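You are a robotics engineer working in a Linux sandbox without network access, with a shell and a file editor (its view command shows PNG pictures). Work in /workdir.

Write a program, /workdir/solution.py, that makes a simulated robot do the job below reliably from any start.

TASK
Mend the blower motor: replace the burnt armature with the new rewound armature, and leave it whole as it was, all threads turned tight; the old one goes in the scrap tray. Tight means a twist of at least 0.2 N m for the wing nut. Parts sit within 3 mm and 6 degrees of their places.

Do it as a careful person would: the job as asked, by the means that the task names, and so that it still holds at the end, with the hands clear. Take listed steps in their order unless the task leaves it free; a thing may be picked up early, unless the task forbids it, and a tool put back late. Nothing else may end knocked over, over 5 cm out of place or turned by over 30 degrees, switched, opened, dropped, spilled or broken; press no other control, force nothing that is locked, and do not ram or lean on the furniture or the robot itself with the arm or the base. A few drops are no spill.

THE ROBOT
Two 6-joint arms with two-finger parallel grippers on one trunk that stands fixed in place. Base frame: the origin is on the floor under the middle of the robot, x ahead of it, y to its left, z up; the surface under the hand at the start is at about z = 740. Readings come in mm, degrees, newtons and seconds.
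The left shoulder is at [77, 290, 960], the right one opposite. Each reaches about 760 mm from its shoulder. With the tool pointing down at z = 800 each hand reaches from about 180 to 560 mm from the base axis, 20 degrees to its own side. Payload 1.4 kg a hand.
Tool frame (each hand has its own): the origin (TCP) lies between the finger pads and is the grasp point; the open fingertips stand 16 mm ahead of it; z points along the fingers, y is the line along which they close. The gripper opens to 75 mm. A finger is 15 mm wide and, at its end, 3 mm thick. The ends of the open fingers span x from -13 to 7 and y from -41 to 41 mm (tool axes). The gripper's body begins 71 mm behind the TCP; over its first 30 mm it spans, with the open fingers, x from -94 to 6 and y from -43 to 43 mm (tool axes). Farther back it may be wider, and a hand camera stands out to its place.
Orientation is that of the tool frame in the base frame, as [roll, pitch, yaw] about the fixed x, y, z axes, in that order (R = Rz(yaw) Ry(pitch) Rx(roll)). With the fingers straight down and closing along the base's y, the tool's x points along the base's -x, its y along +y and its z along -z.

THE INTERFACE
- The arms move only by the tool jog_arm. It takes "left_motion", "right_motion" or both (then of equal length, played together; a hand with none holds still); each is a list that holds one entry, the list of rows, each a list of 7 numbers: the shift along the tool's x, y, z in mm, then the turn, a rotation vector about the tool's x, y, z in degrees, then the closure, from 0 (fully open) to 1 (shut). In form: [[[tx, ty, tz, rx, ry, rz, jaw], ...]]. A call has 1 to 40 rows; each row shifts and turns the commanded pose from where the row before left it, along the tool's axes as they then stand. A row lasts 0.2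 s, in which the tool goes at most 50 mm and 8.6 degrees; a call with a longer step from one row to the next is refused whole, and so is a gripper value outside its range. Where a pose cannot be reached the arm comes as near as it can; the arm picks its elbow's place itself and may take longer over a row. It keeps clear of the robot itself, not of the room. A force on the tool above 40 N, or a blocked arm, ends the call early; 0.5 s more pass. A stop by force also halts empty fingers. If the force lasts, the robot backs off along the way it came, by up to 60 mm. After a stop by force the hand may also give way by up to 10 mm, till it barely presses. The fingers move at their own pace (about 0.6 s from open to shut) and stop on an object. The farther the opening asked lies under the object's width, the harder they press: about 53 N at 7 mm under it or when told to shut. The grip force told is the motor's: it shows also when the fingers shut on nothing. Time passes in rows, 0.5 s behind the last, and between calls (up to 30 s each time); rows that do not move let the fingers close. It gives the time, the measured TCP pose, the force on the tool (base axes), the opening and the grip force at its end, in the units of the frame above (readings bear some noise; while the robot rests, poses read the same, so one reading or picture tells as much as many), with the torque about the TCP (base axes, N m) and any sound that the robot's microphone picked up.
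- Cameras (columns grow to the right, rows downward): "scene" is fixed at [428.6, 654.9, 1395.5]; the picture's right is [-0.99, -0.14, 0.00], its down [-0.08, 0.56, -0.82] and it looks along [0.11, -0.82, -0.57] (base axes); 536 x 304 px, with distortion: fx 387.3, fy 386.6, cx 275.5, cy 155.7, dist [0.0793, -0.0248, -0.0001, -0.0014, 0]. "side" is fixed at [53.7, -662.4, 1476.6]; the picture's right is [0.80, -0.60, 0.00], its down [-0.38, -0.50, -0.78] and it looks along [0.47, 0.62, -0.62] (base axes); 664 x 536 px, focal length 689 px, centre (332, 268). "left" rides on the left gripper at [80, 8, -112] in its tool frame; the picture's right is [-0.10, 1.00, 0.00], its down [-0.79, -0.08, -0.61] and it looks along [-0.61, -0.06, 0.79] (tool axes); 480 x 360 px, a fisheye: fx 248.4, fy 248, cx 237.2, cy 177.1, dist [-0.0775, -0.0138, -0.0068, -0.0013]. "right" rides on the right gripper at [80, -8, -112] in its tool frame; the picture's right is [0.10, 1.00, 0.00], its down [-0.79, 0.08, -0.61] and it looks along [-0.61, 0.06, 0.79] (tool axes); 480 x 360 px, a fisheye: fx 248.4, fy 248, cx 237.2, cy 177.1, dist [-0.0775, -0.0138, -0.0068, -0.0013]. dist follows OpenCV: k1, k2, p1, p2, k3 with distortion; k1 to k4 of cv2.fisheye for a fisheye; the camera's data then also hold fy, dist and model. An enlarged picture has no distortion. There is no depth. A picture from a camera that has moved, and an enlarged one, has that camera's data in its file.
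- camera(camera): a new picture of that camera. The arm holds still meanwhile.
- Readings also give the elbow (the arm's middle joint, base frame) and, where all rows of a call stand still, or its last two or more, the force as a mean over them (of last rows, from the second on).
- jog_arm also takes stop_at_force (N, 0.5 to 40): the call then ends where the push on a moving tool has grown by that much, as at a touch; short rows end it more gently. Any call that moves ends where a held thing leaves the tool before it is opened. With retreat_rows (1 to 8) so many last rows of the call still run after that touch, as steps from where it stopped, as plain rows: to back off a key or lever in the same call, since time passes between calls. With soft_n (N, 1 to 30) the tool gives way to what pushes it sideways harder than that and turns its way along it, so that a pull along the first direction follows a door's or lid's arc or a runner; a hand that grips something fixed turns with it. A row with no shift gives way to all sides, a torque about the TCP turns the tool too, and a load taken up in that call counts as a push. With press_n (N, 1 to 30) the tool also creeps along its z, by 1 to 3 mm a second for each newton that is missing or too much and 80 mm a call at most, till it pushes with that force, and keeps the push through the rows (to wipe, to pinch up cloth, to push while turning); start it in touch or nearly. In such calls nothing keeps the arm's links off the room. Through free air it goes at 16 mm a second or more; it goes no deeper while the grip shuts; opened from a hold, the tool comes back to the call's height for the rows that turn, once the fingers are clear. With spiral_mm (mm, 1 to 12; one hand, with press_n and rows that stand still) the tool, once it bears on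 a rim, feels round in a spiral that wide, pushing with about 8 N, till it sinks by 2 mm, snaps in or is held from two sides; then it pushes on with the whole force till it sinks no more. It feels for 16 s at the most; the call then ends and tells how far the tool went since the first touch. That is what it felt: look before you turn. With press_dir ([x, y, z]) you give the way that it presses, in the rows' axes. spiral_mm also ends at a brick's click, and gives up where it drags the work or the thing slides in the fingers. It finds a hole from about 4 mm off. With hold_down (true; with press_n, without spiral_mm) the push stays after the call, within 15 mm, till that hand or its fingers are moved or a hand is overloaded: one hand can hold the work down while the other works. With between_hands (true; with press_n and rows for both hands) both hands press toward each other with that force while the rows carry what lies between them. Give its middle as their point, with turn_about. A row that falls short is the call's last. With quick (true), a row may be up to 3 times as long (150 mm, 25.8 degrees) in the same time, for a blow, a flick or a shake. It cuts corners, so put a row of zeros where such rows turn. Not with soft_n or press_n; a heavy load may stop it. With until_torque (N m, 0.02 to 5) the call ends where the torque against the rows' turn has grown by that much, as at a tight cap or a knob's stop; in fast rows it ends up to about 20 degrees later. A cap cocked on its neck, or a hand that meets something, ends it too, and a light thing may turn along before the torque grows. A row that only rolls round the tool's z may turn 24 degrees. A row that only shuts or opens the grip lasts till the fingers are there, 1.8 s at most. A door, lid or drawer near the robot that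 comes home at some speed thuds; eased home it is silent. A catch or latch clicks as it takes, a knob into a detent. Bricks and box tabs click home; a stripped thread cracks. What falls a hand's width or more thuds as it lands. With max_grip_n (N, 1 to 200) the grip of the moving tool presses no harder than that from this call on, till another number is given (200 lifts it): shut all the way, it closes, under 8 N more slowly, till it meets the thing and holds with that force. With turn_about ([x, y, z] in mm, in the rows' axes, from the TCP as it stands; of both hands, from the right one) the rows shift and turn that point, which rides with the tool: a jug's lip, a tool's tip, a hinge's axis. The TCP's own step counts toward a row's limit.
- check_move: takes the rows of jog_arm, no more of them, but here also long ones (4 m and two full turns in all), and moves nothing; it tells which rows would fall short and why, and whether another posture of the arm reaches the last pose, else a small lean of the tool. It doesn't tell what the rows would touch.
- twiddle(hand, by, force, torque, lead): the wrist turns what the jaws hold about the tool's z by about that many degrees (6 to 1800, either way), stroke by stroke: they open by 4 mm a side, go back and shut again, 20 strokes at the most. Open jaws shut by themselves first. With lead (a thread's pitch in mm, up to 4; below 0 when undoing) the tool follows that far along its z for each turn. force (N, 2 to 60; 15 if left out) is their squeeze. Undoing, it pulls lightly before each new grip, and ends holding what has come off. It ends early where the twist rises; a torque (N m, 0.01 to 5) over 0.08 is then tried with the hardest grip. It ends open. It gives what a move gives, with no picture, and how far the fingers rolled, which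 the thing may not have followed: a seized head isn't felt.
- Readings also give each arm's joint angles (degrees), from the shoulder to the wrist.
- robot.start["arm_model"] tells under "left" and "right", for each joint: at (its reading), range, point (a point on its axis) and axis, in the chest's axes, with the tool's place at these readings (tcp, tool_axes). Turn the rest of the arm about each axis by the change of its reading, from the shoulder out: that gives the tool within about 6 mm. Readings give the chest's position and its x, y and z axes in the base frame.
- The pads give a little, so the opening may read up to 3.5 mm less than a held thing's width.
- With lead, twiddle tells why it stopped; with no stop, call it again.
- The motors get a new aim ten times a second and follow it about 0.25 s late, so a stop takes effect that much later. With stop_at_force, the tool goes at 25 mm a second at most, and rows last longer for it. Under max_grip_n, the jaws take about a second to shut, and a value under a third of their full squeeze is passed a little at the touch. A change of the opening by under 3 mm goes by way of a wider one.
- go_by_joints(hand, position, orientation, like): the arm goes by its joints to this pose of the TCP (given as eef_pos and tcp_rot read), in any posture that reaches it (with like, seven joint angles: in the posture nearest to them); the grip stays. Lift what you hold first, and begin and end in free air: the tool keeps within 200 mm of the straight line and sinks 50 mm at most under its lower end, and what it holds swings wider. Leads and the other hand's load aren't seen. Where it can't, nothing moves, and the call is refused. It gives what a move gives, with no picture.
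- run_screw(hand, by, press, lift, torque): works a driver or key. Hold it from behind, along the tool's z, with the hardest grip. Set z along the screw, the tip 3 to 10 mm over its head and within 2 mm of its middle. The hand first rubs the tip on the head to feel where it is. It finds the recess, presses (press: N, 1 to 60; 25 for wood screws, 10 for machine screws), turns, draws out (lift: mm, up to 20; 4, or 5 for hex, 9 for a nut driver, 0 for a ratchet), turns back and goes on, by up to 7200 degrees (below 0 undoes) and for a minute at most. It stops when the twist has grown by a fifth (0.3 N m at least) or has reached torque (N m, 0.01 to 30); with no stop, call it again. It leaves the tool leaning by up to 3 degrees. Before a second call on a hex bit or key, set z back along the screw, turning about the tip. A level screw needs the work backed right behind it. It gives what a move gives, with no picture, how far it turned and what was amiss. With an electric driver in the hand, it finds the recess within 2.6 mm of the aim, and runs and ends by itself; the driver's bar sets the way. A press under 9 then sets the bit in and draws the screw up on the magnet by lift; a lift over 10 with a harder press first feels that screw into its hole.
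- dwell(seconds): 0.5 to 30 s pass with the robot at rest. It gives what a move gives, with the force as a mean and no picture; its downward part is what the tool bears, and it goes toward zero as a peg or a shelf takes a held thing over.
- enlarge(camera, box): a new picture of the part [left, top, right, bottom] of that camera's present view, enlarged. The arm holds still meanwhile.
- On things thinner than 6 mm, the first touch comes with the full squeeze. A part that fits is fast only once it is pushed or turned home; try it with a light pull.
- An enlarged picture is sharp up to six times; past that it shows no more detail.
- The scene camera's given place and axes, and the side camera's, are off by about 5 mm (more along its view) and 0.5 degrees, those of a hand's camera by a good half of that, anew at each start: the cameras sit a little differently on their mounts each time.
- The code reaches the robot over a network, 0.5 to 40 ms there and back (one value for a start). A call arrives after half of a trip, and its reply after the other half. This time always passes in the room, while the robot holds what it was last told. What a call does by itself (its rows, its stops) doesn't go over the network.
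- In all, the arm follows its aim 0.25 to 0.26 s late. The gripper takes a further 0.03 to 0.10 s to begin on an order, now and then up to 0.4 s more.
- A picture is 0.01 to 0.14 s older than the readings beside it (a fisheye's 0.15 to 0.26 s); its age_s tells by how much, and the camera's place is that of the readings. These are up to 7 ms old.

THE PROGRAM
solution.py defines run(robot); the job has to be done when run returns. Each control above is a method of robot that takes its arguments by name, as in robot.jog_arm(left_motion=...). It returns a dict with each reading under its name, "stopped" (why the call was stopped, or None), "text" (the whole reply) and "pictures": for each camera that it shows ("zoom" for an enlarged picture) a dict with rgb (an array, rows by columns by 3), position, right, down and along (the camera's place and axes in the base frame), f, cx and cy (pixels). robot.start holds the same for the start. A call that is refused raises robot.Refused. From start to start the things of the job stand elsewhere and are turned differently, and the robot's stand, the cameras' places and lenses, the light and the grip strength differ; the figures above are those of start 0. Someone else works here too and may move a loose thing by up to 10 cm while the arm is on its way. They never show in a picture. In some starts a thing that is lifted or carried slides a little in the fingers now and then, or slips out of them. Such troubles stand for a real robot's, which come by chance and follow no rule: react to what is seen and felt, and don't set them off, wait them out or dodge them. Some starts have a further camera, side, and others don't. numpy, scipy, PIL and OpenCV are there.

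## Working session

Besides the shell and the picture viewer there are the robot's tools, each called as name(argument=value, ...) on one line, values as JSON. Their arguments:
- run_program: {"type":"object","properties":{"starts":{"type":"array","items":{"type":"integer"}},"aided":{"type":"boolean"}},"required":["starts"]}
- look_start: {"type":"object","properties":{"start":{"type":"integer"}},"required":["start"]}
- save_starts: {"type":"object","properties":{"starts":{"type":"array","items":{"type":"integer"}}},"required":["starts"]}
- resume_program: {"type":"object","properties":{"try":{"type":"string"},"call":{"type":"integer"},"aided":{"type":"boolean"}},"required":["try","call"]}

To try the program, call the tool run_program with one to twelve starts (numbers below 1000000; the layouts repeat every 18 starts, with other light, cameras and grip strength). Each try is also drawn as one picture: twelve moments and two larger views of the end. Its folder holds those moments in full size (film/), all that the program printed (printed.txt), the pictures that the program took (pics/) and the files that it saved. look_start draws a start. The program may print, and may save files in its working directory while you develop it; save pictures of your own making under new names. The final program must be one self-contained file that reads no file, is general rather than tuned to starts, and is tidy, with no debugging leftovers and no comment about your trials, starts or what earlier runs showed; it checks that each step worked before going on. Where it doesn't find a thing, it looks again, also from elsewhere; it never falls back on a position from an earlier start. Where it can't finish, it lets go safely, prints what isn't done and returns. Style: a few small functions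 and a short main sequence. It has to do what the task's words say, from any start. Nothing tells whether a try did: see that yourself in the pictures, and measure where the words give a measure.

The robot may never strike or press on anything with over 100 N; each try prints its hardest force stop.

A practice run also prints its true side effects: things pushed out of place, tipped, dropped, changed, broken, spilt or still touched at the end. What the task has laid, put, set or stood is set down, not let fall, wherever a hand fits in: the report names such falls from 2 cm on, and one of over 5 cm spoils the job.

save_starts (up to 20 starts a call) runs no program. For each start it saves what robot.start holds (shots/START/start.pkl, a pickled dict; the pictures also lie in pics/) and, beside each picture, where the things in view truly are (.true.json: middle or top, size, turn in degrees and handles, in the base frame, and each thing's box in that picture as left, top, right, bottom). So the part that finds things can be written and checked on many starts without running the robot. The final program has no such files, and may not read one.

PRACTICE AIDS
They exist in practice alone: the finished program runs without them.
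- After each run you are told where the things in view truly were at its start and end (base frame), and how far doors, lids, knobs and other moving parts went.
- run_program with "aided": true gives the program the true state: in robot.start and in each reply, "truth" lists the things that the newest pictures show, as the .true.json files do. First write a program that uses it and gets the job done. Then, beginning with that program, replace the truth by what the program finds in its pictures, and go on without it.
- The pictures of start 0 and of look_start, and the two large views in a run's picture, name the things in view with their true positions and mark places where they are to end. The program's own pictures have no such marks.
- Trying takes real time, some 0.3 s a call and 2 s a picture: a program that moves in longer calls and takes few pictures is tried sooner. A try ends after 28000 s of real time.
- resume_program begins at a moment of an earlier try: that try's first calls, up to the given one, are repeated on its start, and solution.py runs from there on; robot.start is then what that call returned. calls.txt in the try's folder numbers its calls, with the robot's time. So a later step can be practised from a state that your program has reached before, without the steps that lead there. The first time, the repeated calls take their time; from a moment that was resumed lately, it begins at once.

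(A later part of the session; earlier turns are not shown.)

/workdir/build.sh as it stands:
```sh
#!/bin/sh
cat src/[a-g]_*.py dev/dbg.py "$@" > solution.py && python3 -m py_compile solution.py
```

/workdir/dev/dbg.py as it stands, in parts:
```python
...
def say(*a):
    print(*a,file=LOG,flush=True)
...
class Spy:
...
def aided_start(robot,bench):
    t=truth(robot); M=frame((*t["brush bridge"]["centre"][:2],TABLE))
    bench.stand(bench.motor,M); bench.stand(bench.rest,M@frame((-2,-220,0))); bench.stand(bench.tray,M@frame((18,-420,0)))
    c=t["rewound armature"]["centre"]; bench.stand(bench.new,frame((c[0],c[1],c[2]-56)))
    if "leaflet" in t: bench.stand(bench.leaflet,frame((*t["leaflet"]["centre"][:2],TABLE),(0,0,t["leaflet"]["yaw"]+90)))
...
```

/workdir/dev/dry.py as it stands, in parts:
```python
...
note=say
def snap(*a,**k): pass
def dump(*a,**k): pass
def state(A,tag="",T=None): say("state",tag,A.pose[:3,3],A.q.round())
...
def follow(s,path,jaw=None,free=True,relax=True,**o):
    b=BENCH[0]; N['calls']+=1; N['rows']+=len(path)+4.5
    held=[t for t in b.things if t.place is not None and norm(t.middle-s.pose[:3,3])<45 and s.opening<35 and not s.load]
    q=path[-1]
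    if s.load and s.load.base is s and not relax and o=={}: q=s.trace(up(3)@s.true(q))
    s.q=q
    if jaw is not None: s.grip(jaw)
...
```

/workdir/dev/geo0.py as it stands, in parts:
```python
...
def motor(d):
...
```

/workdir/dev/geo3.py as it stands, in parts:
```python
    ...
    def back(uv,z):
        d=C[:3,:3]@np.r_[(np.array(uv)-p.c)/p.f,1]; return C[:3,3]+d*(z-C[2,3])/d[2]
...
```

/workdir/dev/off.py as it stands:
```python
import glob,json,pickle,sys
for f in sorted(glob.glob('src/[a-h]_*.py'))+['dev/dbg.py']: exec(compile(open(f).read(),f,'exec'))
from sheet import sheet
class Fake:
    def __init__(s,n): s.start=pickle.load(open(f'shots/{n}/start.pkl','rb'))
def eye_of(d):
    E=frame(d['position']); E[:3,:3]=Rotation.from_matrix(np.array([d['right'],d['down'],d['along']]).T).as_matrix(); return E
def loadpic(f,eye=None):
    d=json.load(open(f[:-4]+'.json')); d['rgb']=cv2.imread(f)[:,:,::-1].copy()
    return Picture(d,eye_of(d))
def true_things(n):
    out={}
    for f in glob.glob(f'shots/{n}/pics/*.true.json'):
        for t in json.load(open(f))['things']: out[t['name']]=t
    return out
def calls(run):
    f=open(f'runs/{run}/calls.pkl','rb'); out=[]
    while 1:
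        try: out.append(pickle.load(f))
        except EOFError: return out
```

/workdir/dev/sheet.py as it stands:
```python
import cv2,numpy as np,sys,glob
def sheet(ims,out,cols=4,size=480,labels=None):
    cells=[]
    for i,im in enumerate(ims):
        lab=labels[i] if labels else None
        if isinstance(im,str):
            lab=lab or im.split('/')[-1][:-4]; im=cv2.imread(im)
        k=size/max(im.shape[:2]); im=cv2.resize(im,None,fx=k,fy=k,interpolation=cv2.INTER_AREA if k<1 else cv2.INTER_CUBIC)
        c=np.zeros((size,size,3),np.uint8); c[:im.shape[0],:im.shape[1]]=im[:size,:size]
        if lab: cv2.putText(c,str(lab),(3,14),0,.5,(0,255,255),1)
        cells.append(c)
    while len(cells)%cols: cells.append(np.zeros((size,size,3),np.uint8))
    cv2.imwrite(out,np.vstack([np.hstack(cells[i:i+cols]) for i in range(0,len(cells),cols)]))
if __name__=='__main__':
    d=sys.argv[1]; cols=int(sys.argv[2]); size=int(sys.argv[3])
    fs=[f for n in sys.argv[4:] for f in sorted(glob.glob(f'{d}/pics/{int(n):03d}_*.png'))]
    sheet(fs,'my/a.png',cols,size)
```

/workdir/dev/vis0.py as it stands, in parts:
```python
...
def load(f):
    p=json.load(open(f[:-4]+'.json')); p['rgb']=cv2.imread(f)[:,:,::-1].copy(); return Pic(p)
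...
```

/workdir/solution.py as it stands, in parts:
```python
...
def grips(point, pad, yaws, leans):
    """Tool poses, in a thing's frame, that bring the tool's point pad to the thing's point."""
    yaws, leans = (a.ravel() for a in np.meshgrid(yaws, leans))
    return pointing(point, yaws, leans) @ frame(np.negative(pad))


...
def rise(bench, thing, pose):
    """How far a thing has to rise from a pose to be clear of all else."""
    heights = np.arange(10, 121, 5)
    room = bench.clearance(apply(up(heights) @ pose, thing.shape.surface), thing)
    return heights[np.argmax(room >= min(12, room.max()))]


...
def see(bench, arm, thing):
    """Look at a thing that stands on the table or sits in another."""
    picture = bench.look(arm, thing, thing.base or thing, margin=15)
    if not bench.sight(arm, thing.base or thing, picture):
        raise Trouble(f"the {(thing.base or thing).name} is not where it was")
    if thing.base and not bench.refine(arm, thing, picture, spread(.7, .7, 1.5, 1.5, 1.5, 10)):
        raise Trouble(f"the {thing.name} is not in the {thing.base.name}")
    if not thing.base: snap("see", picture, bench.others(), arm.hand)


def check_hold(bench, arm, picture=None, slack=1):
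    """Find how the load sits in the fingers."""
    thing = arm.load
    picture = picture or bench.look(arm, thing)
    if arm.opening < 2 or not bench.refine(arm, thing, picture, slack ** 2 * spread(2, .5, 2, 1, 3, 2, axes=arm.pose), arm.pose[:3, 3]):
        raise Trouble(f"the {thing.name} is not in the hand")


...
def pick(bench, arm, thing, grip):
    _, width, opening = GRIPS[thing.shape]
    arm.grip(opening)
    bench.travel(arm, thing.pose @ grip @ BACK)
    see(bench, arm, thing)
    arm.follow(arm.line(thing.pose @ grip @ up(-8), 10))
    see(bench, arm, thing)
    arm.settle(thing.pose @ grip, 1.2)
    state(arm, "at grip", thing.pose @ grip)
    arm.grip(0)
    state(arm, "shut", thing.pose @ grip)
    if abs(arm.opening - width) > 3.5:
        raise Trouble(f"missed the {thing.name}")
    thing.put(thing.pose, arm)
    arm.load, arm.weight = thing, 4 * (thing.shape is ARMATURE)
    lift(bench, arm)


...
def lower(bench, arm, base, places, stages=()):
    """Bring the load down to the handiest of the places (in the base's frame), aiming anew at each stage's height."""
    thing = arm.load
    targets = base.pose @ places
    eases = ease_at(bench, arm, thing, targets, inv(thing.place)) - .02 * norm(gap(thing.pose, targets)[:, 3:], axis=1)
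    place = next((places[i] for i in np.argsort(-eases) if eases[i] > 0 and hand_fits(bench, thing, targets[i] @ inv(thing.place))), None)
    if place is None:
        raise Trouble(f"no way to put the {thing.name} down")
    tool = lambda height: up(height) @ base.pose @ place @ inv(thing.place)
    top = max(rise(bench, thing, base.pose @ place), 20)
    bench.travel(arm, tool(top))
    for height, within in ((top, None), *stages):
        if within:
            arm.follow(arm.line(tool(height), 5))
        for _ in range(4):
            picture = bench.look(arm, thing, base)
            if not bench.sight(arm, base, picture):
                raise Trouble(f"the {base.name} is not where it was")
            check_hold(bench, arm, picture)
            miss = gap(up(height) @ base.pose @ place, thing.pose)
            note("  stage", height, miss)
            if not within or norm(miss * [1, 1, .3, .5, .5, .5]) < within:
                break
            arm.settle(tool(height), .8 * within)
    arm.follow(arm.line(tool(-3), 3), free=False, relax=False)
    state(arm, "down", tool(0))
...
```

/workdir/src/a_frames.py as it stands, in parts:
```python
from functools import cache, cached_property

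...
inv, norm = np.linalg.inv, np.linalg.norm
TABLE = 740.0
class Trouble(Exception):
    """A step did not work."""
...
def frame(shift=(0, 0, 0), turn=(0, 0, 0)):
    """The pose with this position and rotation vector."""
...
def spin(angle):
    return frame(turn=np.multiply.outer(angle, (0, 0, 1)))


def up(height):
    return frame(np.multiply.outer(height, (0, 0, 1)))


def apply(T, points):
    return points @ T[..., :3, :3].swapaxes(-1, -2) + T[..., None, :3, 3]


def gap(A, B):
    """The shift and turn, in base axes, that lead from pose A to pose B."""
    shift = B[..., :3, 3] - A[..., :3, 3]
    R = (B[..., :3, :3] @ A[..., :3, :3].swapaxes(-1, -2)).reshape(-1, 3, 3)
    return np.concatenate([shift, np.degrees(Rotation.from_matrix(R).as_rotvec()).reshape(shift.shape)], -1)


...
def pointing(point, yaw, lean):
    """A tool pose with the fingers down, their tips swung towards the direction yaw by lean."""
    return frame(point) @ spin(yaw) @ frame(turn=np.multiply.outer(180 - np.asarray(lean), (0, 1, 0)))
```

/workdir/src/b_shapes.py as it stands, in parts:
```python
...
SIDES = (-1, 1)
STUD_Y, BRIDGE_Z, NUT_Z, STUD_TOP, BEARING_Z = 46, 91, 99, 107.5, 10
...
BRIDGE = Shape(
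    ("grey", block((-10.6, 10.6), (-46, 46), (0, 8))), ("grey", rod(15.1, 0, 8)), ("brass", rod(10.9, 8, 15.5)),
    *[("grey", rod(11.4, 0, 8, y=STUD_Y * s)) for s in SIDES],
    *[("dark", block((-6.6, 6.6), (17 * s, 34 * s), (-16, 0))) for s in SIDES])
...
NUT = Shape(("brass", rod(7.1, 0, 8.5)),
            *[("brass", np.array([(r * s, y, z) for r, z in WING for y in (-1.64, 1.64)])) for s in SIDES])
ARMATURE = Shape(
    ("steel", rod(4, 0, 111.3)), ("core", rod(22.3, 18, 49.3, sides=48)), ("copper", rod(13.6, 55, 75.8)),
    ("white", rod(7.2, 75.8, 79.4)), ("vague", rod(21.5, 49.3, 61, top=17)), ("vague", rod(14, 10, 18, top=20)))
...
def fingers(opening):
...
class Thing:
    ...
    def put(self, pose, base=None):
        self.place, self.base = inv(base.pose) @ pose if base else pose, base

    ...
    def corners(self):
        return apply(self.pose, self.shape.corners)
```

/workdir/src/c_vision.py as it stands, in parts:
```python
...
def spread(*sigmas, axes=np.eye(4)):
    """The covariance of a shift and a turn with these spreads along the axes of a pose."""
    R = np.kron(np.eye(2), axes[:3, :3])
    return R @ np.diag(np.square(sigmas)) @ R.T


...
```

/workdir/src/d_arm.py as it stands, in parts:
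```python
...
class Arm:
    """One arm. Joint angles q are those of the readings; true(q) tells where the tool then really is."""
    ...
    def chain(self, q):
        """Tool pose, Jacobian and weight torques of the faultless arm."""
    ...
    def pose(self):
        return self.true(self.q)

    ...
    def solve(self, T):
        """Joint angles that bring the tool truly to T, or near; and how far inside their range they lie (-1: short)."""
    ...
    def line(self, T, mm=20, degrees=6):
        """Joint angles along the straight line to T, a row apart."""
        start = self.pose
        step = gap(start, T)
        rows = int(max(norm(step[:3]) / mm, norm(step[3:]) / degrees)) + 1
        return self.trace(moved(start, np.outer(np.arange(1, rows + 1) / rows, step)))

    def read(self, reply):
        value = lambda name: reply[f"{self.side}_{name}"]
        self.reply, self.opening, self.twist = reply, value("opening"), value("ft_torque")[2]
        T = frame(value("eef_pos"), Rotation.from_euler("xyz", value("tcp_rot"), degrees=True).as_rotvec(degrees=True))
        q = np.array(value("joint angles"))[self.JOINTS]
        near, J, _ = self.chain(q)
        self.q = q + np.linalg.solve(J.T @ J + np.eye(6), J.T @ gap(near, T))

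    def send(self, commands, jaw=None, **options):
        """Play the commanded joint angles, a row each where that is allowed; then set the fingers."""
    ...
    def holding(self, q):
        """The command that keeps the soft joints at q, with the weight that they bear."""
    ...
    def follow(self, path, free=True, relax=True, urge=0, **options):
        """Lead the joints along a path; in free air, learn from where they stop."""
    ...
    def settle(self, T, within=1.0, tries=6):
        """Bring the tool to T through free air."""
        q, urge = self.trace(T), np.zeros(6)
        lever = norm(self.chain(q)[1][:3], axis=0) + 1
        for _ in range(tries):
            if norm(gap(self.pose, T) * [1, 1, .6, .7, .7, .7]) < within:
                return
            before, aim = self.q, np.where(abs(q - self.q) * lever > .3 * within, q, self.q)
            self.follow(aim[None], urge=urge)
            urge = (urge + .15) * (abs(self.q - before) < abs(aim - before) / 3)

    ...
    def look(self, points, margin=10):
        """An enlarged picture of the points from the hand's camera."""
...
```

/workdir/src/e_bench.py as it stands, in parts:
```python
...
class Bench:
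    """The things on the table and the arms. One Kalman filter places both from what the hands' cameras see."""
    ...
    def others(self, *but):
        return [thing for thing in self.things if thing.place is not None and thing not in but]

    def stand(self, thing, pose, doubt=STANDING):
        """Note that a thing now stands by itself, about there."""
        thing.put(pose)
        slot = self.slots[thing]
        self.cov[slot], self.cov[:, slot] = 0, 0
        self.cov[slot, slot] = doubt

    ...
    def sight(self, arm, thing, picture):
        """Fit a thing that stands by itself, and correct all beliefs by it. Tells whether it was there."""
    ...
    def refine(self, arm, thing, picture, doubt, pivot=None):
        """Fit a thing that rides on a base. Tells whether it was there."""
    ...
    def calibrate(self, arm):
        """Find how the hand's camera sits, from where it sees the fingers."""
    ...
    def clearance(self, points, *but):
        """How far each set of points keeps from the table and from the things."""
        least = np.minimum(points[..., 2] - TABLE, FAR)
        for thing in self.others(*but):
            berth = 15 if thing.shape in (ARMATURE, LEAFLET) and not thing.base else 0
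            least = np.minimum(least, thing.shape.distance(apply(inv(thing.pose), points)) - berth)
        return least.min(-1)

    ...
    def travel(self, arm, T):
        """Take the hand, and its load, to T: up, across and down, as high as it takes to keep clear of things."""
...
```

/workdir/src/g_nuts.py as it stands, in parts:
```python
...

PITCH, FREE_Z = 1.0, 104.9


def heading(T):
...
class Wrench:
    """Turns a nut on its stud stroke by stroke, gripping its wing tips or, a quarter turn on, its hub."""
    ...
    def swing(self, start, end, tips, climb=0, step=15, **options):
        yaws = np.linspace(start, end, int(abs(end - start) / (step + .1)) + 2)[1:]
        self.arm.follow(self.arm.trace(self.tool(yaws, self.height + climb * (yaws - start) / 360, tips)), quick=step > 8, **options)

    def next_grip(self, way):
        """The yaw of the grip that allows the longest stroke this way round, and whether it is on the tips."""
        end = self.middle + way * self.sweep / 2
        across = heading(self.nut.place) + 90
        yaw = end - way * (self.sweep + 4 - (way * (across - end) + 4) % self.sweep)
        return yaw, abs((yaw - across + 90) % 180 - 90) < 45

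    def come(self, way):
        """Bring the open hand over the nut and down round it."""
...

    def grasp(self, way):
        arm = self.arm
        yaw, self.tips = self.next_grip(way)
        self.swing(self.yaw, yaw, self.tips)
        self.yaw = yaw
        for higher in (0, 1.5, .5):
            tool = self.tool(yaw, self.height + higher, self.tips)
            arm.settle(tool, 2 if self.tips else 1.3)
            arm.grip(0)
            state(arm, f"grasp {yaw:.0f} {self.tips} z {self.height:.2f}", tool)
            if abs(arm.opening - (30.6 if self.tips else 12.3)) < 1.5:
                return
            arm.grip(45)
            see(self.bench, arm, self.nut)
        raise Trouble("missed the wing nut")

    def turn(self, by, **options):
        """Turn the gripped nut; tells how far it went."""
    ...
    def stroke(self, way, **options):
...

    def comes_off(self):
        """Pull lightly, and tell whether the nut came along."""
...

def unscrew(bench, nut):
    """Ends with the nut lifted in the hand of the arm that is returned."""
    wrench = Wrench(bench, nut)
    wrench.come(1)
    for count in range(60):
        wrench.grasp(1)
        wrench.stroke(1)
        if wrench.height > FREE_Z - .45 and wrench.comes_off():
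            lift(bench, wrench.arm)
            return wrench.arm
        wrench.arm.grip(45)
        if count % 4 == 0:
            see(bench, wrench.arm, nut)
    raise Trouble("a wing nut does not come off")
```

```bash
cd /workdir; cat > dev/stiff3.py <<'EOF'
exec(open('dev/off.py').read())
import sys
def ik(a,T,q):
    for _ in range(6):
        t,J,_=a.chain(q); q=q+np.linalg.solve(J,gap(t,T))
    return q
run=sys.argv[1]; lo,hi=int(sys.argv[2]),int(sys.argv[3])
n=int(run.split('start')[1]); a=Arm(Fake(n),'left'); k=0
if len(sys.argv)>4:
    d=pickle.load(open(sys.argv[4],'rb')); a.command=d['arms'][0]['command']; k=d['calls']
for i,(name,kw,rep) in enumerate(calls(run)):
    prev=a.q.copy()
    if 'left_eef_pos' in rep: a.read(rep)
    if name!='jog_arm' or 'left_motion' not in kw:
        if lo<=i+1+k<=hi: print(i+1+k,name,a.q-prev)
        continue
    cs=[]
    for row in kw['left_motion'][0]: a.command=a.command@frame(row[:3],row[3:6]); cs.append(a.command)
    if lo<=i+1+k<=hi and len(cs)>=3:
        c=[ik(a,T,a.q) for T in cs[-2:]]
        print(i+1+k,len(cs),'peak-q0',c[0]-prev,'moved',a.q-prev,'peak-q',c[0]-a.q,'hold-q',c[1]-a.q)
EOF
PYTHONPATH=$PYTHONPATH:dev python3 dev/stiff3.py 023_start0 396 428 runs/021_start0/bridge3.pkl | sed 's/  */ /g'
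```

```text
396 13 peak-q0 [ 2.2 34.91 -53.12 18.4 -1.09 4.35] moved [ 1.87 33.3 -51.61 18.24 -1.13 4.11] peak-q [ 0.33 1.61 -1.51 0.16 0.04 0.24] hold-q [ 0.18 0.96 -1.06 -0.24 0.31 -0.09]
397 3 peak-q0 [ 0.37 1.77 3.6 -5.11 -0.01 -0.52] moved [ 0.08 0.25 4.52 -4.8 -0.15 -0.1 ] peak-q [ 0.3 1.51 -0.92 -0.31 0.15 -0.42] hold-q [ 0.15 0.86 -1.37 0.09 0.42 -0.09]
398 enlarge [0. 0. 0. 0. 0. 0.]
399 5 peak-q0 [-0.09 2.19 0.39 -1.8 -0.31 -0.68] moved [-0.13 0.87 0.9 -1.5 -0.35 -0.4 ] peak-q [ 0.04 1.33 -0.51 -0.3 0.04 -0.27] hold-q [ 0.19 0.68 -0.96 0.1 0.31 0.06]
400 enlarge [0. 0. 0. 0. 0. 0.]
401 3 peak-q0 [-0.15 0.76 -1.89 0.56 -0.22 0.03] moved [-0.01 0.04 -0.37 0.43 -0.18 0.01] peak-q [-0.14 0.73 -1.52 0.13 -0.04 0.02] hold-q [ 0.01 0.73 -1.07 -0.27 0.23 0.02]
402 3 peak-q0 [-0.29 0.09 -1.56 -0.8 -0.1 0.03] moved [-0.13 0.03 -0.01 -0.81 -0.22 0.01] peak-q [-0.16 0.06 -1.55 0.01 0.12 0.02] hold-q [ 0.14 0.71 -1.1 0.41 0.39 0.02]
403 3 peak-q0 [ 0.14 0.06 -1.7 1.06 0.71 0.03] moved [ 0.07 -0.02 0.35 0.56 0.05 -0.02] peak-q [ 0.07 0.07 -2.04 0.5 0.66 0.06] hold-q [ 0.07 0.72 -1.44 0.1 0.39 0.06]
404 3 peak-q0 [-0.08 -0.08 -2.1 0.11 0.66 0.03] moved [ 0.06 -0.02 -0.76 0.24 -0.04 -0. ] peak-q [-0.14 -0.06 -1.34 -0.13 0.7 0.04] hold-q [ 0.01 0.74 -0.89 -0.13 0.43 0.04]
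405 3 peak-q0 [-0.14 0.09 -0.27 -0.67 0.7 0.03] moved [-0.04 0.01 0.48 -0.43 0.14 0.08] peak-q [-0.1 0.08 -0.75 -0.24 0.57 -0.04] hold-q [ 0.05 0.73 -1.2 0.16 0.3 -0.04]
406 3 peak-q0 [-0.25 0.08 -1.72 0.65 0.34 0.03] moved [-0.03 -0.04 -0.31 0.31 -0.01 0.12] peak-q [-0.22 0.11 -1.4 0.34 0.35 -0.09] hold-q [ 0.08 0.76 -0.95 -0.06 0.35 -0.09]
407 enlarge [0. 0. 0. 0. 0. 0.]
408 3 peak-q0 [ 0.32 -0.22 0.08 0.01 0.01 -0.59] moved [ 0.06 -0.11 1.04 -0.14 0.01 -0.22] peak-q [ 0.26 -0.11 -0.96 0.15 0. -0.37] hold-q [ 0.11 0.54 -1.41 0.15 0.27 -0.04]
409 3 peak-q0 [-0.04 -0.11 -2.04 0.55 -0.15 -0. ] moved [-0.03 0.01 -0.69 0.07 -0.19 0.03] peak-q [-0.01 -0.12 -1.35 0.47 0.04 -0.03] hold-q [ 0.14 0.53 -0.9 0.07 0.46 -0.03]
410 3 peak-q0 [ 0.14 -0.27 -0.29 0.47 0.8 -0.43] moved [ 0.02 -0.01 0.2 0.14 0.14 -0.03] peak-q [ 0.12 -0.26 -0.49 0.33 0.65 -0.4 ] hold-q [ 0.12 0.54 -0.94 -0.07 0.38 -0.07]
411 3 peak-q0 [ 0.14 -0.41 -0.43 -0.47 0.4 -0. ] moved [ 0.07 0.03 -0.11 0.18 0.11 -0.04] peak-q [ 0.07 -0.44 -0.32 -0.65 0.29 0.04] hold-q [ 0.07 0.51 -0.77 -0.25 0.29 0.04]
412 3 peak-q0 [-0.09 -0.59 -0.32 -0.77 0.01 -0. ] moved [-0.01 -0.33 0.7 -0.49 -0. 0.03] peak-q [-0.08 -0.26 -1.02 -0.29 0.01 -0.03] hold-q [ 0.07 0.84 -1.47 0.11 0.28 -0.03]
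413 3 peak-q0 [-0.23 1.52 -2.15 0.63 -0.14 -0. ] moved [-0.06 -0.08 0.24 -0.37 -0.19 -0.02] peak-q [-0.17 1.61 -2.39 1. 0.05 0.01] hold-q [ 0.13 0.96 -1.94 0.6 0.47 0.01]
414 enlarge [0. 0. 0. 0. 0. 0.]
415 3 peak-q0 [ 0.31 1.58 -2.38 -0.3 0.43 -0.58] moved [-0.07 0.16 -0.65 0.06 0. -0.34] peak-q [ 0.38 1.42 -1.73 -0.37 0.43 -0.25] hold-q [ 0.23 0.77 -1.28 0.03 0.43 0.08]
416 3 peak-q0 [ 0.38 0.1 -0.73 -0.37 0.43 0.04] moved [ 0.18 -0.02 0.21 -0.13 0.03 0. ] peak-q [ 0.2 0.12 -0.94 -0.24 0.4 0.04] hold-q [ 0.05 0.77 -1.39 0.16 0.4 0.04]
417 3 peak-q0 [-0.15 0.79 -1.39 -0.24 0.43 0.04] moved [-0.12 -0.13 0.53 -0.57 -0.02 0. ] peak-q [-0.03 0.91 -1.91 0.33 0.45 0.04] hold-q [ 0.12 0.91 -1.91 0.73 0.45 0.04]
418 3 peak-q0 [ 0.27 1.55 -2.62 1.38 0.43 0.04] moved [ 0.04 0.05 -0.7 0.84 0.02 -0. ] peak-q [ 0.24 1.5 -1.92 0.54 0.42 0.04] hold-q [ 0.09 0.85 -1.47 0.14 0.42 0.04]
419 3 peak-q0 [ 0.09 1.5 -0.94 -0.43 0.43 0.04] moved [-0.01 0.05 -0.08 0.09 -0.04 -0.04] peak-q [ 0.11 1.45 -0.86 -0.53 0.47 0.08] hold-q [ 0.11 0.8 -1.31 -0.13 0.47 0.08]
420 3 peak-q0 [ 0.09 0.79 -0.86 -0.68 0.43 0.49] moved [ 0.09 -0.04 0.02 -0.07 0.03 0.36] peak-q [ 0.01 0.82 -0.88 -0.61 0.4 0.14] hold-q [ 0.01 0.82 -1.33 -0.06 0.4 -0.19]
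421 enlarge [0. 0. 0. 0. 0. 0.]
422 3 peak-q0 [ 0.09 -0.05 -0.52 -0.38 0.43 -0.6 ] moved [ 0.03 -0.08 0.47 -0.44 0.09 -0.37] peak-q [ 0.07 0.03 -0.99 0.06 0.34 -0.22] hold-q [ 0.07 0.68 -1.44 0.46 0.34 0.11]
423 3 peak-q0 [ 0.09 0.03 -0.93 0.93 0.09 0.53] moved [ 0. 0.09 -0.11 0.38 -0.1 0.44] peak-q [ 0.09 -0.06 -0.82 0.55 0.19 0.09] hold-q [ 0.09 0.59 -1.27 0.15 0.46 -0.24]
424 3 peak-q0 [ 0.08 -0.06 -0.82 -0.37 0.43 -0.7 ] moved [ 0.05 -0.08 0.11 -0.4 0.09 -0.37] peak-q [ 0.02 0.02 -0.94 0.03 0.34 -0.33] hold-q [ 0.02 0.67 -1.39 0.43 0.34 -0. ]
425 3 peak-q0 [-0.13 0.02 -0.94 0.91 0.1 0.38] moved [-0.02 -0.02 0.07 0.37 -0.06 0.3 ] peak-q [-0.11 0.03 -1.01 0.54 0.16 0.08] hold-q [ 0.04 0.68 -1.46 0.14 0.43 -0.25]
426 3 peak-q0 [-0.26 -0.12 -1.01 -0.36 0.43 -0.67] moved [-0. -0.02 -0.38 -0.14 0.16 -0.52] peak-q [-0.25 -0.1 -0.63 -0.22 0.28 -0.15] hold-q [ 0.05 0.7 -1.08 0.18 0.28 0.18]
427 3 peak-q0 [-0.4 -0.25 -0.42 -0.22 -0.08 0.67] moved [ 0.04 -0.01 0.09 0.13 -0.23 0.44] peak-q [-0.44 -0.24 -0.51 -0.35 0.15 0.24] hold-q [ 0.01 0.71 -0.96 0.05 0.42 -0.09]
428 5 peak-q0 [-0.14 1.68 1.2 -2.38 0.45 -0.48] moved [-0.2 0.24 1.72 -2.03 0.33 -0.21] peak-q [ 0.06 1.44 -0.52 -0.34 0.12 -0.27] hold-q [ 0.06 1.44 -0.52 -0.34 0.12 -0.27]
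```

```bash
cd /workdir; cat > dev/x11.py <<'EOF'

def run(robot):
    robot=Spy(robot); bench=Bench(robot); L,R=bench.arms
    L.follow(L.line(pointing((494,120,960),10,25),15))
    L.follow(L.line(pointing((494,120,930),10,25),15))
    for j in (1,2,3):
        base=L.q+L.bias; q0=L.q.copy(); out=[]
        for d in np.r_[np.arange(0,2.01,.15),np.arange(1.85,-2.01,-.15),np.arange(-1.85,.01,.15)]:
            c=base.copy(); c[j]+=d; L.send([c]); out.append((d,*(L.q-q0)[1:4]))
        out=np.array(out)
        say("joint",j+1); say(" ".join(f"{a[0]:.2f}:{a[j]:.2f}" for a in out)); say("others",np.ptp(out[:,1:],axis=0))
    j=2; base=L.q+L.bias; q0=L.q.copy()
    for seq in ([1,1,0],[0],[-1,-1,0],[0],[1,1,1,1,0],[-1,-1,-1,-1,0],[1,1,.75,.5,.25,0],[-1,-1,-.75,-.5,-.25,0],[1],[1],[0],[-1],[-1],[0]):
        L.send([base+np.eye(6)[j]*d for d in seq]); say(seq,L.q-q0)
EOF
./build.sh dev/x11.py
```

```text
(no output)
```

run_program(starts=[0], aided=true)

```text
start 0: the program ran to its end; ended at 137 s after 175 calls; force stops 0; side effects: none; picture: runs/024_start0/film.png
truly, at the start (base frame, mm): rewound armature middle [634.0, 115.0, 796.0], turned 174.0 degrees; brush bridge middle [497.0, 70.0, 831.0], turned -90.0 degrees; wing nut middle [497.0, 116.0, 848.0], turned -90.0 degrees; wing nut middle [497.0, 24.0, 848.0], turned -90.0 degrees; burnt armature middle [497.0, 70.0, 806.0], turned -90.0 degrees; scrap top [515.0, -350.0, 744.0], turned -90.0 degrees
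truly, at the end (base frame, mm): rewound armature middle [634.0, 115.0, 796.0], turned 174.0 degrees; brush bridge middle [497.0, 70.0, 831.0], turned -90.0 degrees; wing nut middle [497.0, 116.0, 848.0], turned -90.0 degrees; wing nut middle [497.0, 24.0, 848.0], turned -90.0 degrees; burnt armature middle [497.0, 70.0, 806.0], turned -90.0 degrees; scrap top [515.0, -350.0, 744.0], turned -90.0 degrees; leaflet middle [850.0, 54.0, 873.0], turned -95.0 degrees
```

```bash
cd /workdir; cat runs/024_start0/log.txt
```

```text
joint 2
0.00:-0.03 0.15:-0.03 0.30:-0.08 0.45:-0.03 0.60:0.02 0.75:0.20 0.90:0.28 1.05:0.29 1.20:0.26 1.35:0.32 1.50:0.77 1.65:0.76 1.80:1.00 1.95:1.00 1.85:0.99 1.70:1.02 1.55:1.03 1.40:0.97 1.25:0.98 1.10:0.97 0.95:0.97 0.80:0.89 0.65:0.92 0.50:0.93 0.35:0.86 0.20:0.91 0.05:0.62 -0.10:0.61 -0.25:0.65 -0.40:0.38 -0.55:0.36 -0.70:0.41 -0.85:0.00 -1.00:-0.29 -1.15:-0.61 -1.30:-0.60 -1.45:-0.93 -1.60:-0.94 -1.75:-0.95 -1.90:-1.17 -1.85:-1.41 -1.70:-1.41 -1.55:-1.42 -1.40:-1.38 -1.25:-1.40 -1.10:-1.40 -0.95:-1.39 -0.80:-1.34 -0.65:-1.19 -0.50:-1.20 -0.35:-1.19 -0.20:-0.73 -0.05:-0.77
others [2.45 0.45 0.54]
joint 3
0.00:0.04 0.15:0.09 0.30:0.38 0.45:0.36 0.60:0.90 0.75:1.00 0.90:0.98 1.05:1.03 1.20:1.38 1.35:1.50 1.50:2.00 1.65:1.99 1.80:2.17 1.95:2.15 1.85:2.12 1.70:2.09 1.55:1.98 1.40:1.78 1.25:1.70 1.10:1.71 0.95:1.66 0.80:1.29 0.65:0.98 0.50:0.91 0.35:0.96 0.20:0.89 0.05:0.17 -0.10:0.17 -0.25:0.37 -0.40:0.18 -0.55:-0.18 -0.70:-0.49 -0.85:-0.29 -1.00:-0.32 -1.15:-0.67 -1.30:-1.00 -1.45:-1.55 -1.60:-1.76 -1.75:-1.72 -1.90:-1.65 -1.85:-1.68 -1.70:-1.40 -1.55:-1.40 -1.40:-1.24 -1.25:-0.96 -1.10:-0.93 -0.95:-0.66 -0.80:-0.66 -0.65:-0.27 -0.50:-0.26 -0.35:-0.26 -0.20:0.09 -0.05:0.10
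others [0.17 3.93 1.07]
joint 4
0.00:0.01 0.15:0.01 0.30:-0.00 0.45:-0.04 0.60:-0.08 0.75:-0.10 0.90:0.51 1.05:0.53 1.20:0.54 1.35:1.10 1.50:1.08 1.65:1.02 1.80:1.03 1.95:2.09 1.85:2.08 1.70:1.60 1.55:1.64 1.40:1.22 1.25:1.22 1.10:1.22 0.95:0.83 0.80:0.90 0.65:0.63 0.50:0.68 0.35:0.01 0.20:0.01 0.05:0.04 -0.10:-0.17 -0.25:-0.12 -0.40:-0.13 -0.55:-0.85 -0.70:-0.80 -0.85:-0.81 -1.00:-0.76 -1.15:-0.74 -1.30:-0.89 -1.45:-0.89 -1.60:-0.90 -1.75:-1.61 -1.90:-1.60 -1.85:-1.60 -1.70:-1.61 -1.55:-1.69 -1.40:-1.71 -1.25:-1.21 -1.10:-1.19 -0.95:-1.21 -0.80:-1.30 -0.65:-1.28 -0.50:-0.87 -0.35:-0.90 -0.20:-0.91 -0.05:-0.08
others [0.19 1.08 3.8 ]
[1, 1, 0] [-0.02  0.01  0.74 -0.21 -0.08  0.02]
[0] [-0.01 -0.02  0.75 -0.22 -0.06 -0.03]
[-1, -1, 0] [-0.01 -0.02 -0.28 -0.04  0.   -0.05]
[0] [ 0.01 -0.03 -0.12 -0.04 -0.01 -0.01]
[1, 1, 1, 1, 0] [-0.04  0.01  0.52 -0.09 -0.1  -0.06]
[-1, -1, -1, -1, 0] [ 0.03  0.03 -0.68  0.01 -0.01 -0.02]
[1, 1, 0.75, 0.5, 0.25, 0] [-0.09 -0.03  0.64 -0.19 -0.08 -0.04]
[-1, -1, -0.75, -0.5, -0.25, 0] [ 0.03 -0.01 -0.31  0.25 -0.09 -0.04]
[1] [ 0.01 -0.05  1.42 -0.52 -0.06 -0.03]
[1] [ 0.02 -0.06  1.41 -0.52 -0.07 -0.08]
[0] [ 0.07 -0.02  0.3  -0.02 -0.09  0.02]
[-1] [ 0.11 -0.07 -0.11 -0.2   0.02  0.06]
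[-1] [ 0.06 -0.05 -0.11 -0.22  0.02  0.03]
[0] [ 0.02 -0.07  0.24 -0.5   0.02 -0.04]
```

```bash
cd /workdir; cat > src/f_handle.py <<'EOF'


# ---------------------------------------------------------------- picking up and putting down

def grips(point, pad, yaws, leans):
    """Tool poses, in a thing's frame, that bring the tool's point pad to the thing's point."""
    yaws, leans = (a.ravel() for a in np.meshgrid(yaws, leans))
    return pointing(point, yaws, leans) @ frame(np.negative(pad))


AROUND, BOTH_WAYS = spin(np.arange(0, 360, 15)), spin(np.array([0, 180]))
TIP_PAD, TIP_Z, HUB_PAD, HUB_Z = (-1.5, 0, 9), 13.5, (2.5, 0, 13), 7.5
Handling = namedtuple("Handling", "alike grips width opening weight")
HANDLING = {
    ARMATURE: Handling(AROUND, grips((0, 0, 97), (0, 0, 9), [0], np.arange(10, 91, 10)), 7.5, 36, 4),
    BRIDGE: Handling(BOTH_WAYS, grips((0, 0, 13.5), (2, 0, 13.5), np.arange(0, 180, 15), np.arange(5, 41, 5)), 20.5, 40, 0),
    NUT: Handling(BOTH_WAYS, grips((0, 0, TIP_Z), TIP_PAD, [90], np.arange(-30, 66, 5)), 30.6, 48, 0)}
BACK = frame((0, 0, -45))


def rise(bench, thing, pose):
    """How far a thing has to rise from a pose to be clear of all else."""
    heights = np.arange(20, 121, 5)
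    room = bench.clearance(apply(up(heights) @ pose, thing.shape.surface), thing)
    return heights[np.argmax(room >= min(15, room.max()))]


def merits(bench, arm, thing, poses, grips):
    """For each pose and grip: how easily the arm brings the thing there, or takes it from there."""
    tools = poses[:, None] @ grips
    ease = arm.solve(np.array([tools, tools @ BACK, up(rise(bench, thing, poses[0])) @ tools]))[1].min(0)
    return np.where(ease > 4, ease.clip(max=25) - 4 * tools[..., 0, 0], -np.inf)


def handiest(bench, thing, poses, grip, merit):
    """The best of the poses at which the hand has room, with its merit."""
    way_in = frame(np.outer(np.linspace(0, 1, 4), BACK[:3, 3]))
    for i in np.argsort(-merit)[:np.isfinite(merit).sum()]:
        if bench.room(poses[i] @ grip @ way_in, HANDLING[thing.shape].opening, but=[thing]).min() > 0:
            return poses[i], merit[i]
    return None, -np.inf


def plan(bench, thing, targets, arms=None, grips=None):
    """An arm and a grip that can take the thing to one of the targets, and the pose to take it in; or None."""
    grips = HANDLING[thing.shape].grips if grips is None else grips
    starts, options, best = thing.pose @ HANDLING[thing.shape].alike, [], (-np.inf, None)
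    for arm in arms or bench.arms:
        taking, giving = (merits(bench, arm, thing, poses, grips) - 12 * grips[:, 2, 2] for poses in (starts, targets))
        options += [(min(take.max(), give.max()), arm, grip, take, give) for grip, take, give in zip(grips, taking.T, giving.T)]
    for hope, arm, grip, take, give in sorted(options, key=lambda option: -option[0]):
        if hope > best[0]:
            start, merit = handiest(bench, thing, starts, grip, take)
            if merit > best[0]:
                merit = min(merit, handiest(bench, thing, targets, grip, give)[1])
                best = max(best, (merit, (arm, grip, start)), key=lambda way: way[0])
    note("plan", thing.name, best[1] and (best[1][0].side, round(best[0] - 16), "lean", round(np.degrees(np.arccos(-best[1][1][2, 2])))))
    return best[1]


def see(bench, arm, thing):
    """Look at a thing that stands on the table or sits in another."""
    picture = bench.look(arm, thing, thing.base or thing, margin=15)
    if not bench.sight(arm, thing.base or thing, picture):
        raise Trouble(f"the {(thing.base or thing).name} is not where it was")
    if thing.base and not bench.refine(arm, thing, picture, spread(.7, .7, 1.5, 1.5, 1.5, 10)):
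        raise Trouble(f"the {thing.name} is not in the {thing.base.name}")


def check_hold(bench, arm, picture=None):
    """Find how the load sits in the fingers."""
    thing = arm.load
    picture = picture or bench.look(arm, thing)
    doubt = spread(2, .5, 2, 1, 3, 2, axes=arm.pose)
    if arm.opening < 2 or not any(bench.refine(arm, thing, picture, k * doubt, arm.pose[:3, 3]) for k in (1, 9)):
        raise Trouble(f"the {thing.name} is not in the hand")


def lift(bench, arm):
    thing = arm.load
    top = up(rise(bench, thing, thing.pose)) @ arm.pose
    arm.follow(arm.line(top, 6), free=False)
    state(arm, "lifted", top)
    arm.settle(top, 4, 3)
    check_hold(bench, arm)


def pick(bench, thing, arm, grip, start):
    how = HANDLING[thing.shape]
    thing.put(start, thing.base)
    turned = start @ grip
    tool = lambda: min(thing.pose @ how.alike @ grip, key=lambda T: norm(gap(T, turned)[3:]))
    arm.grip(how.opening)
    bench.travel(arm, tool() @ BACK)
    see(bench, arm, thing)
    arm.follow(arm.line(tool() @ up(-10), 10))
    see(bench, arm, thing)
    arm.settle(tool(), 1.2)
    state(arm, "at grip", tool())
    arm.grip(0)
    state(arm, "shut", tool())
    if abs(arm.opening - how.width) > 3:
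        raise Trouble(f"missed the {thing.name}")
    thing.put(thing.pose, arm)
    arm.load, arm.weight = thing, how.weight
    lift(bench, arm)


def lower(bench, arm, base, places, hover=None, slack=4):
    """Bring the load down to the handiest of the places (in the base's frame), and tell which that is.

    Where it has to enter something, it is aimed closely at the height hover, and must get to within slack of the place."""
    thing = arm.load
    grip, targets = inv(thing.place), base.pose @ places
    merit = merits(bench, arm, thing, targets, grip[None])[:, 0] - .02 * norm(gap(thing.pose, targets)[:, 3:], axis=1)
    target = handiest(bench, thing, targets, grip, merit)[0]
    if target is None:
        raise Trouble(f"no way to put the {thing.name} down")
    place = inv(base.pose) @ target
    tool = lambda height: up(height) @ base.pose @ place @ inv(thing.place)

    def aim():
        picture = bench.look(arm, thing, base)
        if not bench.sight(arm, base, picture):
            raise Trouble(f"the {base.name} is not where it was")
        check_hold(bench, arm, picture)
        note("  aim", gap(tool(0), arm.pose))

    bench.travel(arm, tool(rise(bench, thing, target)))
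    aim()
    for _ in range(5):
        if hover:
            arm.follow(arm.line(tool(hover), 5))
            arm.settle(tool(hover), 1.5)
            aim()
            arm.settle(tool(hover), .9)
            state(arm, "hover", tool(0))
        arm.follow(arm.line(tool(-6), 4), free=False, relax=False)
        state(arm, "down", tool(0))
        if gap(tool(0), arm.pose)[2] < slack or not hover:
            return place
    raise Trouble(f"the {thing.name} does not go home")


def let_go(arm):
    """Leave the load to what it rests on, and draw the hand back."""
    thing, arm.load, arm.weight = arm.load, None, 0
    arm.send([arm.holding(arm.q)] * 3, HANDLING[thing.shape].opening)
    state(arm, "opened")
    arm.follow(arm.line(arm.pose @ BACK, 10))
EOF
sed -i 's/^from functools import cache, cached_property/from collections import namedtuple\nfrom functools import cache, cached_property/' src/a_frames.py
python3 - <<'EOF'
s=open('/workdir/src/d_arm.py').read()
s=s.replace("[1, 1, .6, .7, .7, .7]) < within","[1, 1, .5, .5, .5, .5]) < within")
open('/workdir/src/d_arm.py','w').write(s)
s=open('/workdir/src/g_nuts.py').read()
a=s.index("def unscrew(")
s=s[:a]+'''def unscrew(bench, nut):
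    """Ends with the nut lifted in the hand of the arm that is returned."""
    wrench = Wrench(bench, nut)
    wrench.come(1)
    for count in range(60):
        wrench.grasp(1, look=count % 4 == 1)
        wrench.stroke(1)
        if wrench.height > FREE_Z - .45 and wrench.comes_off():
            lift(bench, wrench.arm)
            return wrench.arm
        wrench.arm.grip(45)
    raise Trouble("a wing nut does not come off")


def start_nut(bench, nut):
    """Take a nut from the table, set it on its stud and give it a first turn."""
    wrench = Wrench(bench, nut)
    grip = grips((0, 0, TIP_Z), TIP_PAD, [90], [wrench.lean])
    wrench.yaw, wrench.tips = wrench.middle + wrench.sweep / 2, True
    target = wrench.tool(wrench.yaw, FREE_Z, True) @ inv(grip)
    way = plan(bench, nut, target, [wrench.arm], grip)
    if not way:
        raise Trouble("no way to take up a wing nut")
    pick(bench, nut, *way)
    place = lower(bench, wrench.arm, bench.motor, inv(bench.motor.pose) @ target @ BOTH_WAYS, hover=6, slack=1.2)
    nut.place, nut.base, wrench.arm.load = place, bench.motor, None
    wrench.stroke(-1)
    wrench.arm.grip(45)
    return wrench


def tighten(wrench):
    """Run a nut down its stud until the wrist feels the twist."""
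    arm, end = wrench.arm, wrench.middle - wrench.sweep / 2
    for count in range(60):
        wrench.grasp(-1, look=count % 4 == 0)
        if wrench.height > NUT_Z + .65 + wrench.sweep / 360:
            wrench.stroke(-1)
        twists = [0]
        while wrench.yaw > end + 3 and min(twists[-2:]) < TIGHT:
            wrench.turn(-min(np.clip((TIGHT - twists[-1]) * 60, 4, 20), wrench.yaw - end + 3), step=5, relax=False)
            twists.append(arm.twist)
        note("twists", np.array(twists), round(wrench.height, 2))
        arm.grip(45)
        if min(twists[-2:]) >= TIGHT:
            arm.follow(arm.line(arm.pose @ BACK, 10))
            see(wrench.bench, arm, wrench.nut)
            if wrench.height > NUT_Z + 1:
                raise Trouble("a wing nut jams before it is down")
            return
    raise Trouble("a wing nut does not get tight")
'''
s=s.replace("PITCH, FREE_Z = 1.0, 104.9\n","PITCH, FREE_Z = 1.0, 104.9\nTIGHT = .42  # N m as the wrist reads it, its own friction included\n")
s=s.replace('''    def grasp(self, way):
        arm = self.arm
        yaw, self.tips = self.next_grip(way)
        self.swing(self.yaw, yaw, self.tips)
        self.yaw = yaw
''','''    def grasp(self, way, look):
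        arm = self.arm
        yaw, self.tips = self.next_grip(way)
        self.swing(self.yaw, yaw, self.tips)
        self.yaw = yaw
        if look:
            see(self.bench, arm, self.nut)
''')
s=s.replace('''            state(arm, f"grasp {yaw:.0f} {self.tips} z {self.height:.2f}", tool)
            if abs(arm.opening - (30.6 if self.tips else 12.3)) < 1.5:
                return
''','''            if abs(arm.opening - (30.6 if self.tips else 12.3)) < 1.5:
                return
            state(arm, f"bad grasp {yaw:.0f} {self.tips} z {self.height:.2f}", tool)
''')
open('/workdir/src/g_nuts.py','w').write(s)
EOF
cat > src/i_job.py <<'EOF'


# ---------------------------------------------------------------- the job

HOLES = (frame([(0, 45 * s, 8) for s in SIDES])[:, None] @ AROUND).reshape(-1, 4, 4)


def resting(shape, turn, floor=0):
    """The solid turned so, with its middle over the origin and its lowest point on the floor."""
    turned = turn @ frame(-shape.middle)
    return up(floor - apply(turned, shape.corners)[..., 2].min(-1)) @ turned


IN_TRAY = resting(ARMATURE, np.array([spin(yaw) @ frame(turn=(0, -tilt, 0)) for tilt in (90, 80, 70, 60)
                                      for yaw in (90, 75, 105, 60, 120, -90, -75, -105, -60, -120)]), 4)


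def bare_spot(bench, thing):
    """Upright poses on a bare piece of the table near the motor, in the motor's frame."""
    middle = bench.motor.pose[:2, 3]
    spots = middle + np.mgrid[-170:171:20, -170:251:20].reshape(2, -1).T
    room = np.min([norm(spots[:, None] - other.corners[:, :2], axis=2).min(1) - 80 * (other.shape is ARMATURE and not other.base)
                   for other in bench.others(thing)], 0) - np.ptp(thing.shape.corners[:, :2]) / 2
    cost = norm(spots - middle - (-110, 50), axis=1) + 20 * (30 - room).clip(0) + 1000 * (spots[:, 0] < 290)
    return inv(bench.motor.pose) @ frame((*spots[cost.argmin()], TABLE)) @ resting(thing.shape, AROUND)


def set_aside(bench, arm):
    thing = arm.load
    place = lower(bench, arm, bench.motor, bare_spot(bench, thing))
    bench.stand(thing, bench.motor.pose @ place, spread(2, 2, .3, .1, .1, 4))
    let_go(arm)
    see(bench, arm, thing)


def take(bench, thing, targets):
    way = plan(bench, thing, targets)
    if not way:
        raise Trouble(f"no way to move the {thing.name}")
    make_way(bench, way[0])
    pick(bench, thing, *way)
    return way[0]


def seat(bench, thing, base, places, hover):
    arm = take(bench, thing, base.pose @ places)
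    thing.place, thing.base = lower(bench, arm, base, places, hover), base
    let_go(arm)
    see(bench, arm, thing)


def scrap(bench):
    old, tray = bench.old, bench.tray
    if not plan(bench, old, tray.pose @ IN_TRAY):
        seat(bench, old, bench.rest, HOLES, 18)
        dump(bench, "rest.pkl")
    arm = take(bench, old, tray.pose @ IN_TRAY)
    old.place, old.base = lower(bench, arm, tray, IN_TRAY), tray
    snap("tray", bench.look(arm, old, tray), bench.others(), arm.hand)
    let_go(arm)
    snap("tray", bench.look(arm, old, tray), bench.others(), arm.hand)


def make_way(bench, arm):
    for other in bench.arms:
        home = pointing((270, 300 * other.outward, 1020), 0, 10)
        if other is not arm and norm(gap(other.pose, home)) > 30:
            bench.travel(other, home)
    if arm and not arm.knows_mount:
        arm.grip(75)
        bench.calibrate(arm)


def mend(bench):
    for k, nut in enumerate(bench.nuts):
        if nut.base:
            set_aside(bench, unscrew(bench, nut))
        dump(bench, f"nut{k}.pkl")
    if bench.bridge.base:
        set_aside(bench, take(bench, bench.bridge, bench.motor.pose @ bare_spot(bench, bench.bridge)))
    dump(bench, "bridge.pkl")
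    scrap(bench)
    dump(bench, "scrap.pkl")
    seat(bench, bench.new, bench.motor, up(BEARING_Z) @ AROUND, 38)
    dump(bench, "new.pkl")
    seat(bench, bench.bridge, bench.motor, up(BRIDGE_Z) @ BOTH_WAYS, 36)
    dump(bench, "bridge2.pkl")
    for nut in bench.nuts:
        tighten(start_nut(bench, nut))
    make_way(bench, None)
EOF
cat > dev/x12.py <<'EOF'

def run(robot):
    robot=Spy(robot); bench=Bench(robot); aided_start(robot,bench); L,R=bench.arms
    m=bench.motor.pose[:3,3]
    bench.travel(R,pointing((380,-250,1040),0,15)); R.grip(75); bench.calibrate(R)
    for t in (bench.tray,bench.rest):
        pic=bench.look(R,t,margin=20); bench.sight(R,t,pic)
    make_way(bench,L)
    bench.travel(L,pointing(m+(-60,20,260),0,20))
    for t in (bench.motor,bench.rest,bench.new):
        pic=bench.look(L,t,margin=20); bench.sight(L,t,pic); say(t.name,gap(np.eye(4),t.pose))
    mend(bench)
EOF
sed -i 's/\[a-g\]_/[a-z]_/' build.sh; sed -i 's/\[a-h\]_/[a-z]_/' dev/off.py
sed -i 's/if s.load and s.load.base is s and not relax and o=={}: q=s.trace(up(3)@s.true(q))/if s.load and s.load.base is s and not relax and o=={}: q=s.trace(up(6)@s.true(q))\n    s.twist=.5 if o.get("quick") is False else 0/' dev/dry.py
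export PYTHONPATH=$PYTHONPATH:dev; (V=plan python3 dev/dry.py dev/x12.py 0 1 3 5 7 8 > /tmp/d1.txt 2>&1 &  V=plan python3 dev/dry.py dev/x12.py 9 10 11 13 15 16 > /tmp/d2.txt 2>&1; wait); cat /tmp/d1.txt /tmp/d2.txt | grep -v "wing nut"
```

```text
0
    plan brush bridge ('left', 24, 'lean', 20)
    plan burnt armature None
    plan burnt armature ('right', 21, 'lean', 40)
    plan burnt armature ('right', 16, 'lean', 10)
    plan new armature ('left', 21, 'lean', 40)
    plan brush bridge ('left', 24, 'lean', 20)
    {'pics': 75, 'calls': 381, 'rows': 3235.0} 23 s
1
    plan brush bridge ('left', 24, 'lean', 20)
    plan burnt armature None
    plan burnt armature ('left', 23, 'lean', 30)
    plan burnt armature None
  FAILED Trouble('no way to move the burnt armature') [('run', 12), ('mend', 82), ('scrap', 57), ('take', 39)]
    {'pics': 40, 'calls': 237, 'rows': 1777.5} 13 s
3
    plan brush bridge ('left', 25, 'lean', 10)
    plan burnt armature ('left', 22, 'lean', 10)
    plan burnt armature ('left', 22, 'lean', 10)
    plan new armature ('left', 24, 'lean', 20)
    plan brush bridge ('left', 25, 'lean', 10)
    {'pics': 64, 'calls': 288, 'rows': 2762.0} 21 s
5
    plan brush bridge ('left', 24, 'lean', 15)
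    plan burnt armature ('left', 18, 'lean', 10)
    plan burnt armature ('left', 18, 'lean', 10)
    plan new armature ('left', 24, 'lean', 20)
    plan brush bridge ('left', 24, 'lean', 15)
    {'pics': 64, 'calls': 286, 'rows': 2759.0} 21 s
7
    plan brush bridge ('left', 24, 'lean', 20)
    plan burnt armature ('left', 13, 'lean', 10)
    plan burnt armature ('left', 13, 'lean', 10)
    plan new armature ('right', 21, 'lean', 40)
  FAILED Trouble('no clear way') [('run', 12), ('mend', 84), ('seat', 47), ('lower', 129), ('travel', 119)]
    {'pics': 40, 'calls': 198, 'rows': 1690.0} 14 s
8
    plan brush bridge ('left', 24, 'lean', 15)
    plan burnt armature ('left', 22, 'lean', 10)
    plan burnt armature ('left', 22, 'lean', 10)
    plan new armature ('left', 21, 'lean', 40)
    plan brush bridge ('left', 24, 'lean', 15)
    {'pics': 64, 'calls': 285, 'rows': 2754.5} 19 s
9
    plan brush bridge ('left', 24, 'lean', 20)
    plan burnt armature ('left', 13, 'lean', 10)
    plan burnt armature ('left', 13, 'lean', 10)
    plan new armature ('left', 21, 'lean', 40)
    plan brush bridge ('left', 24, 'lean', 20)
    {'pics': 69, 'calls': 370, 'rows': 3107.0} 22 s
10
    plan brush bridge ('left', 24, 'lean', 15)
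    plan burnt armature ('left', 20, 'lean', 10)
    plan burnt armature ('left', 20, 'lean', 10)
    plan new armature ('left', 24, 'lean', 20)
    plan brush bridge ('left', 24, 'lean', 15)
    {'pics': 64, 'calls': 286, 'rows': 2760.0} 20 s
11
    plan brush bridge ('left', 25, 'lean', 10)
    plan burnt armature ('left', 22, 'lean', 10)
    plan burnt armature ('left', 22, 'lean', 10)
    plan new armature ('left', 23, 'lean', 30)
    plan brush bridge ('left', 25, 'lean', 10)
    {'pics': 64, 'calls': 288, 'rows': 2773.0} 21 s
13
    plan brush bridge ('left', 24, 'lean', 15)
    plan burnt armature ('left', 20, 'lean', 10)
    plan burnt armature ('left', 20, 'lean', 10)
    plan new armature ('left', 24, 'lean', 20)
    plan brush bridge ('left', 24, 'lean', 15)
    {'pics': 64, 'calls': 288, 'rows': 2771.0} 20 s
15
    plan brush bridge ('left', 25, 'lean', 10)
    plan burnt armature ('left', 22, 'lean', 10)
    plan burnt armature ('left', 22, 'lean', 10)
    plan new armature ('left', 25, 'lean', 10)
    plan brush bridge ('left', 25, 'lean', 10)
    {'pics': 64, 'calls': 288, 'rows': 2765.0} 20 s
16
    plan brush bridge ('left', 25, 'lean', 10)
    plan burnt armature ('left', 22, 'lean', 10)
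    plan burnt armature ('left', 22, 'lean', 10)
    plan new armature ('left', 25, 'lean', 10)
    plan brush bridge ('left', 25, 'lean', 10)
    {'pics': 64, 'calls': 290, 'rows': 2763.0} 18 s
```

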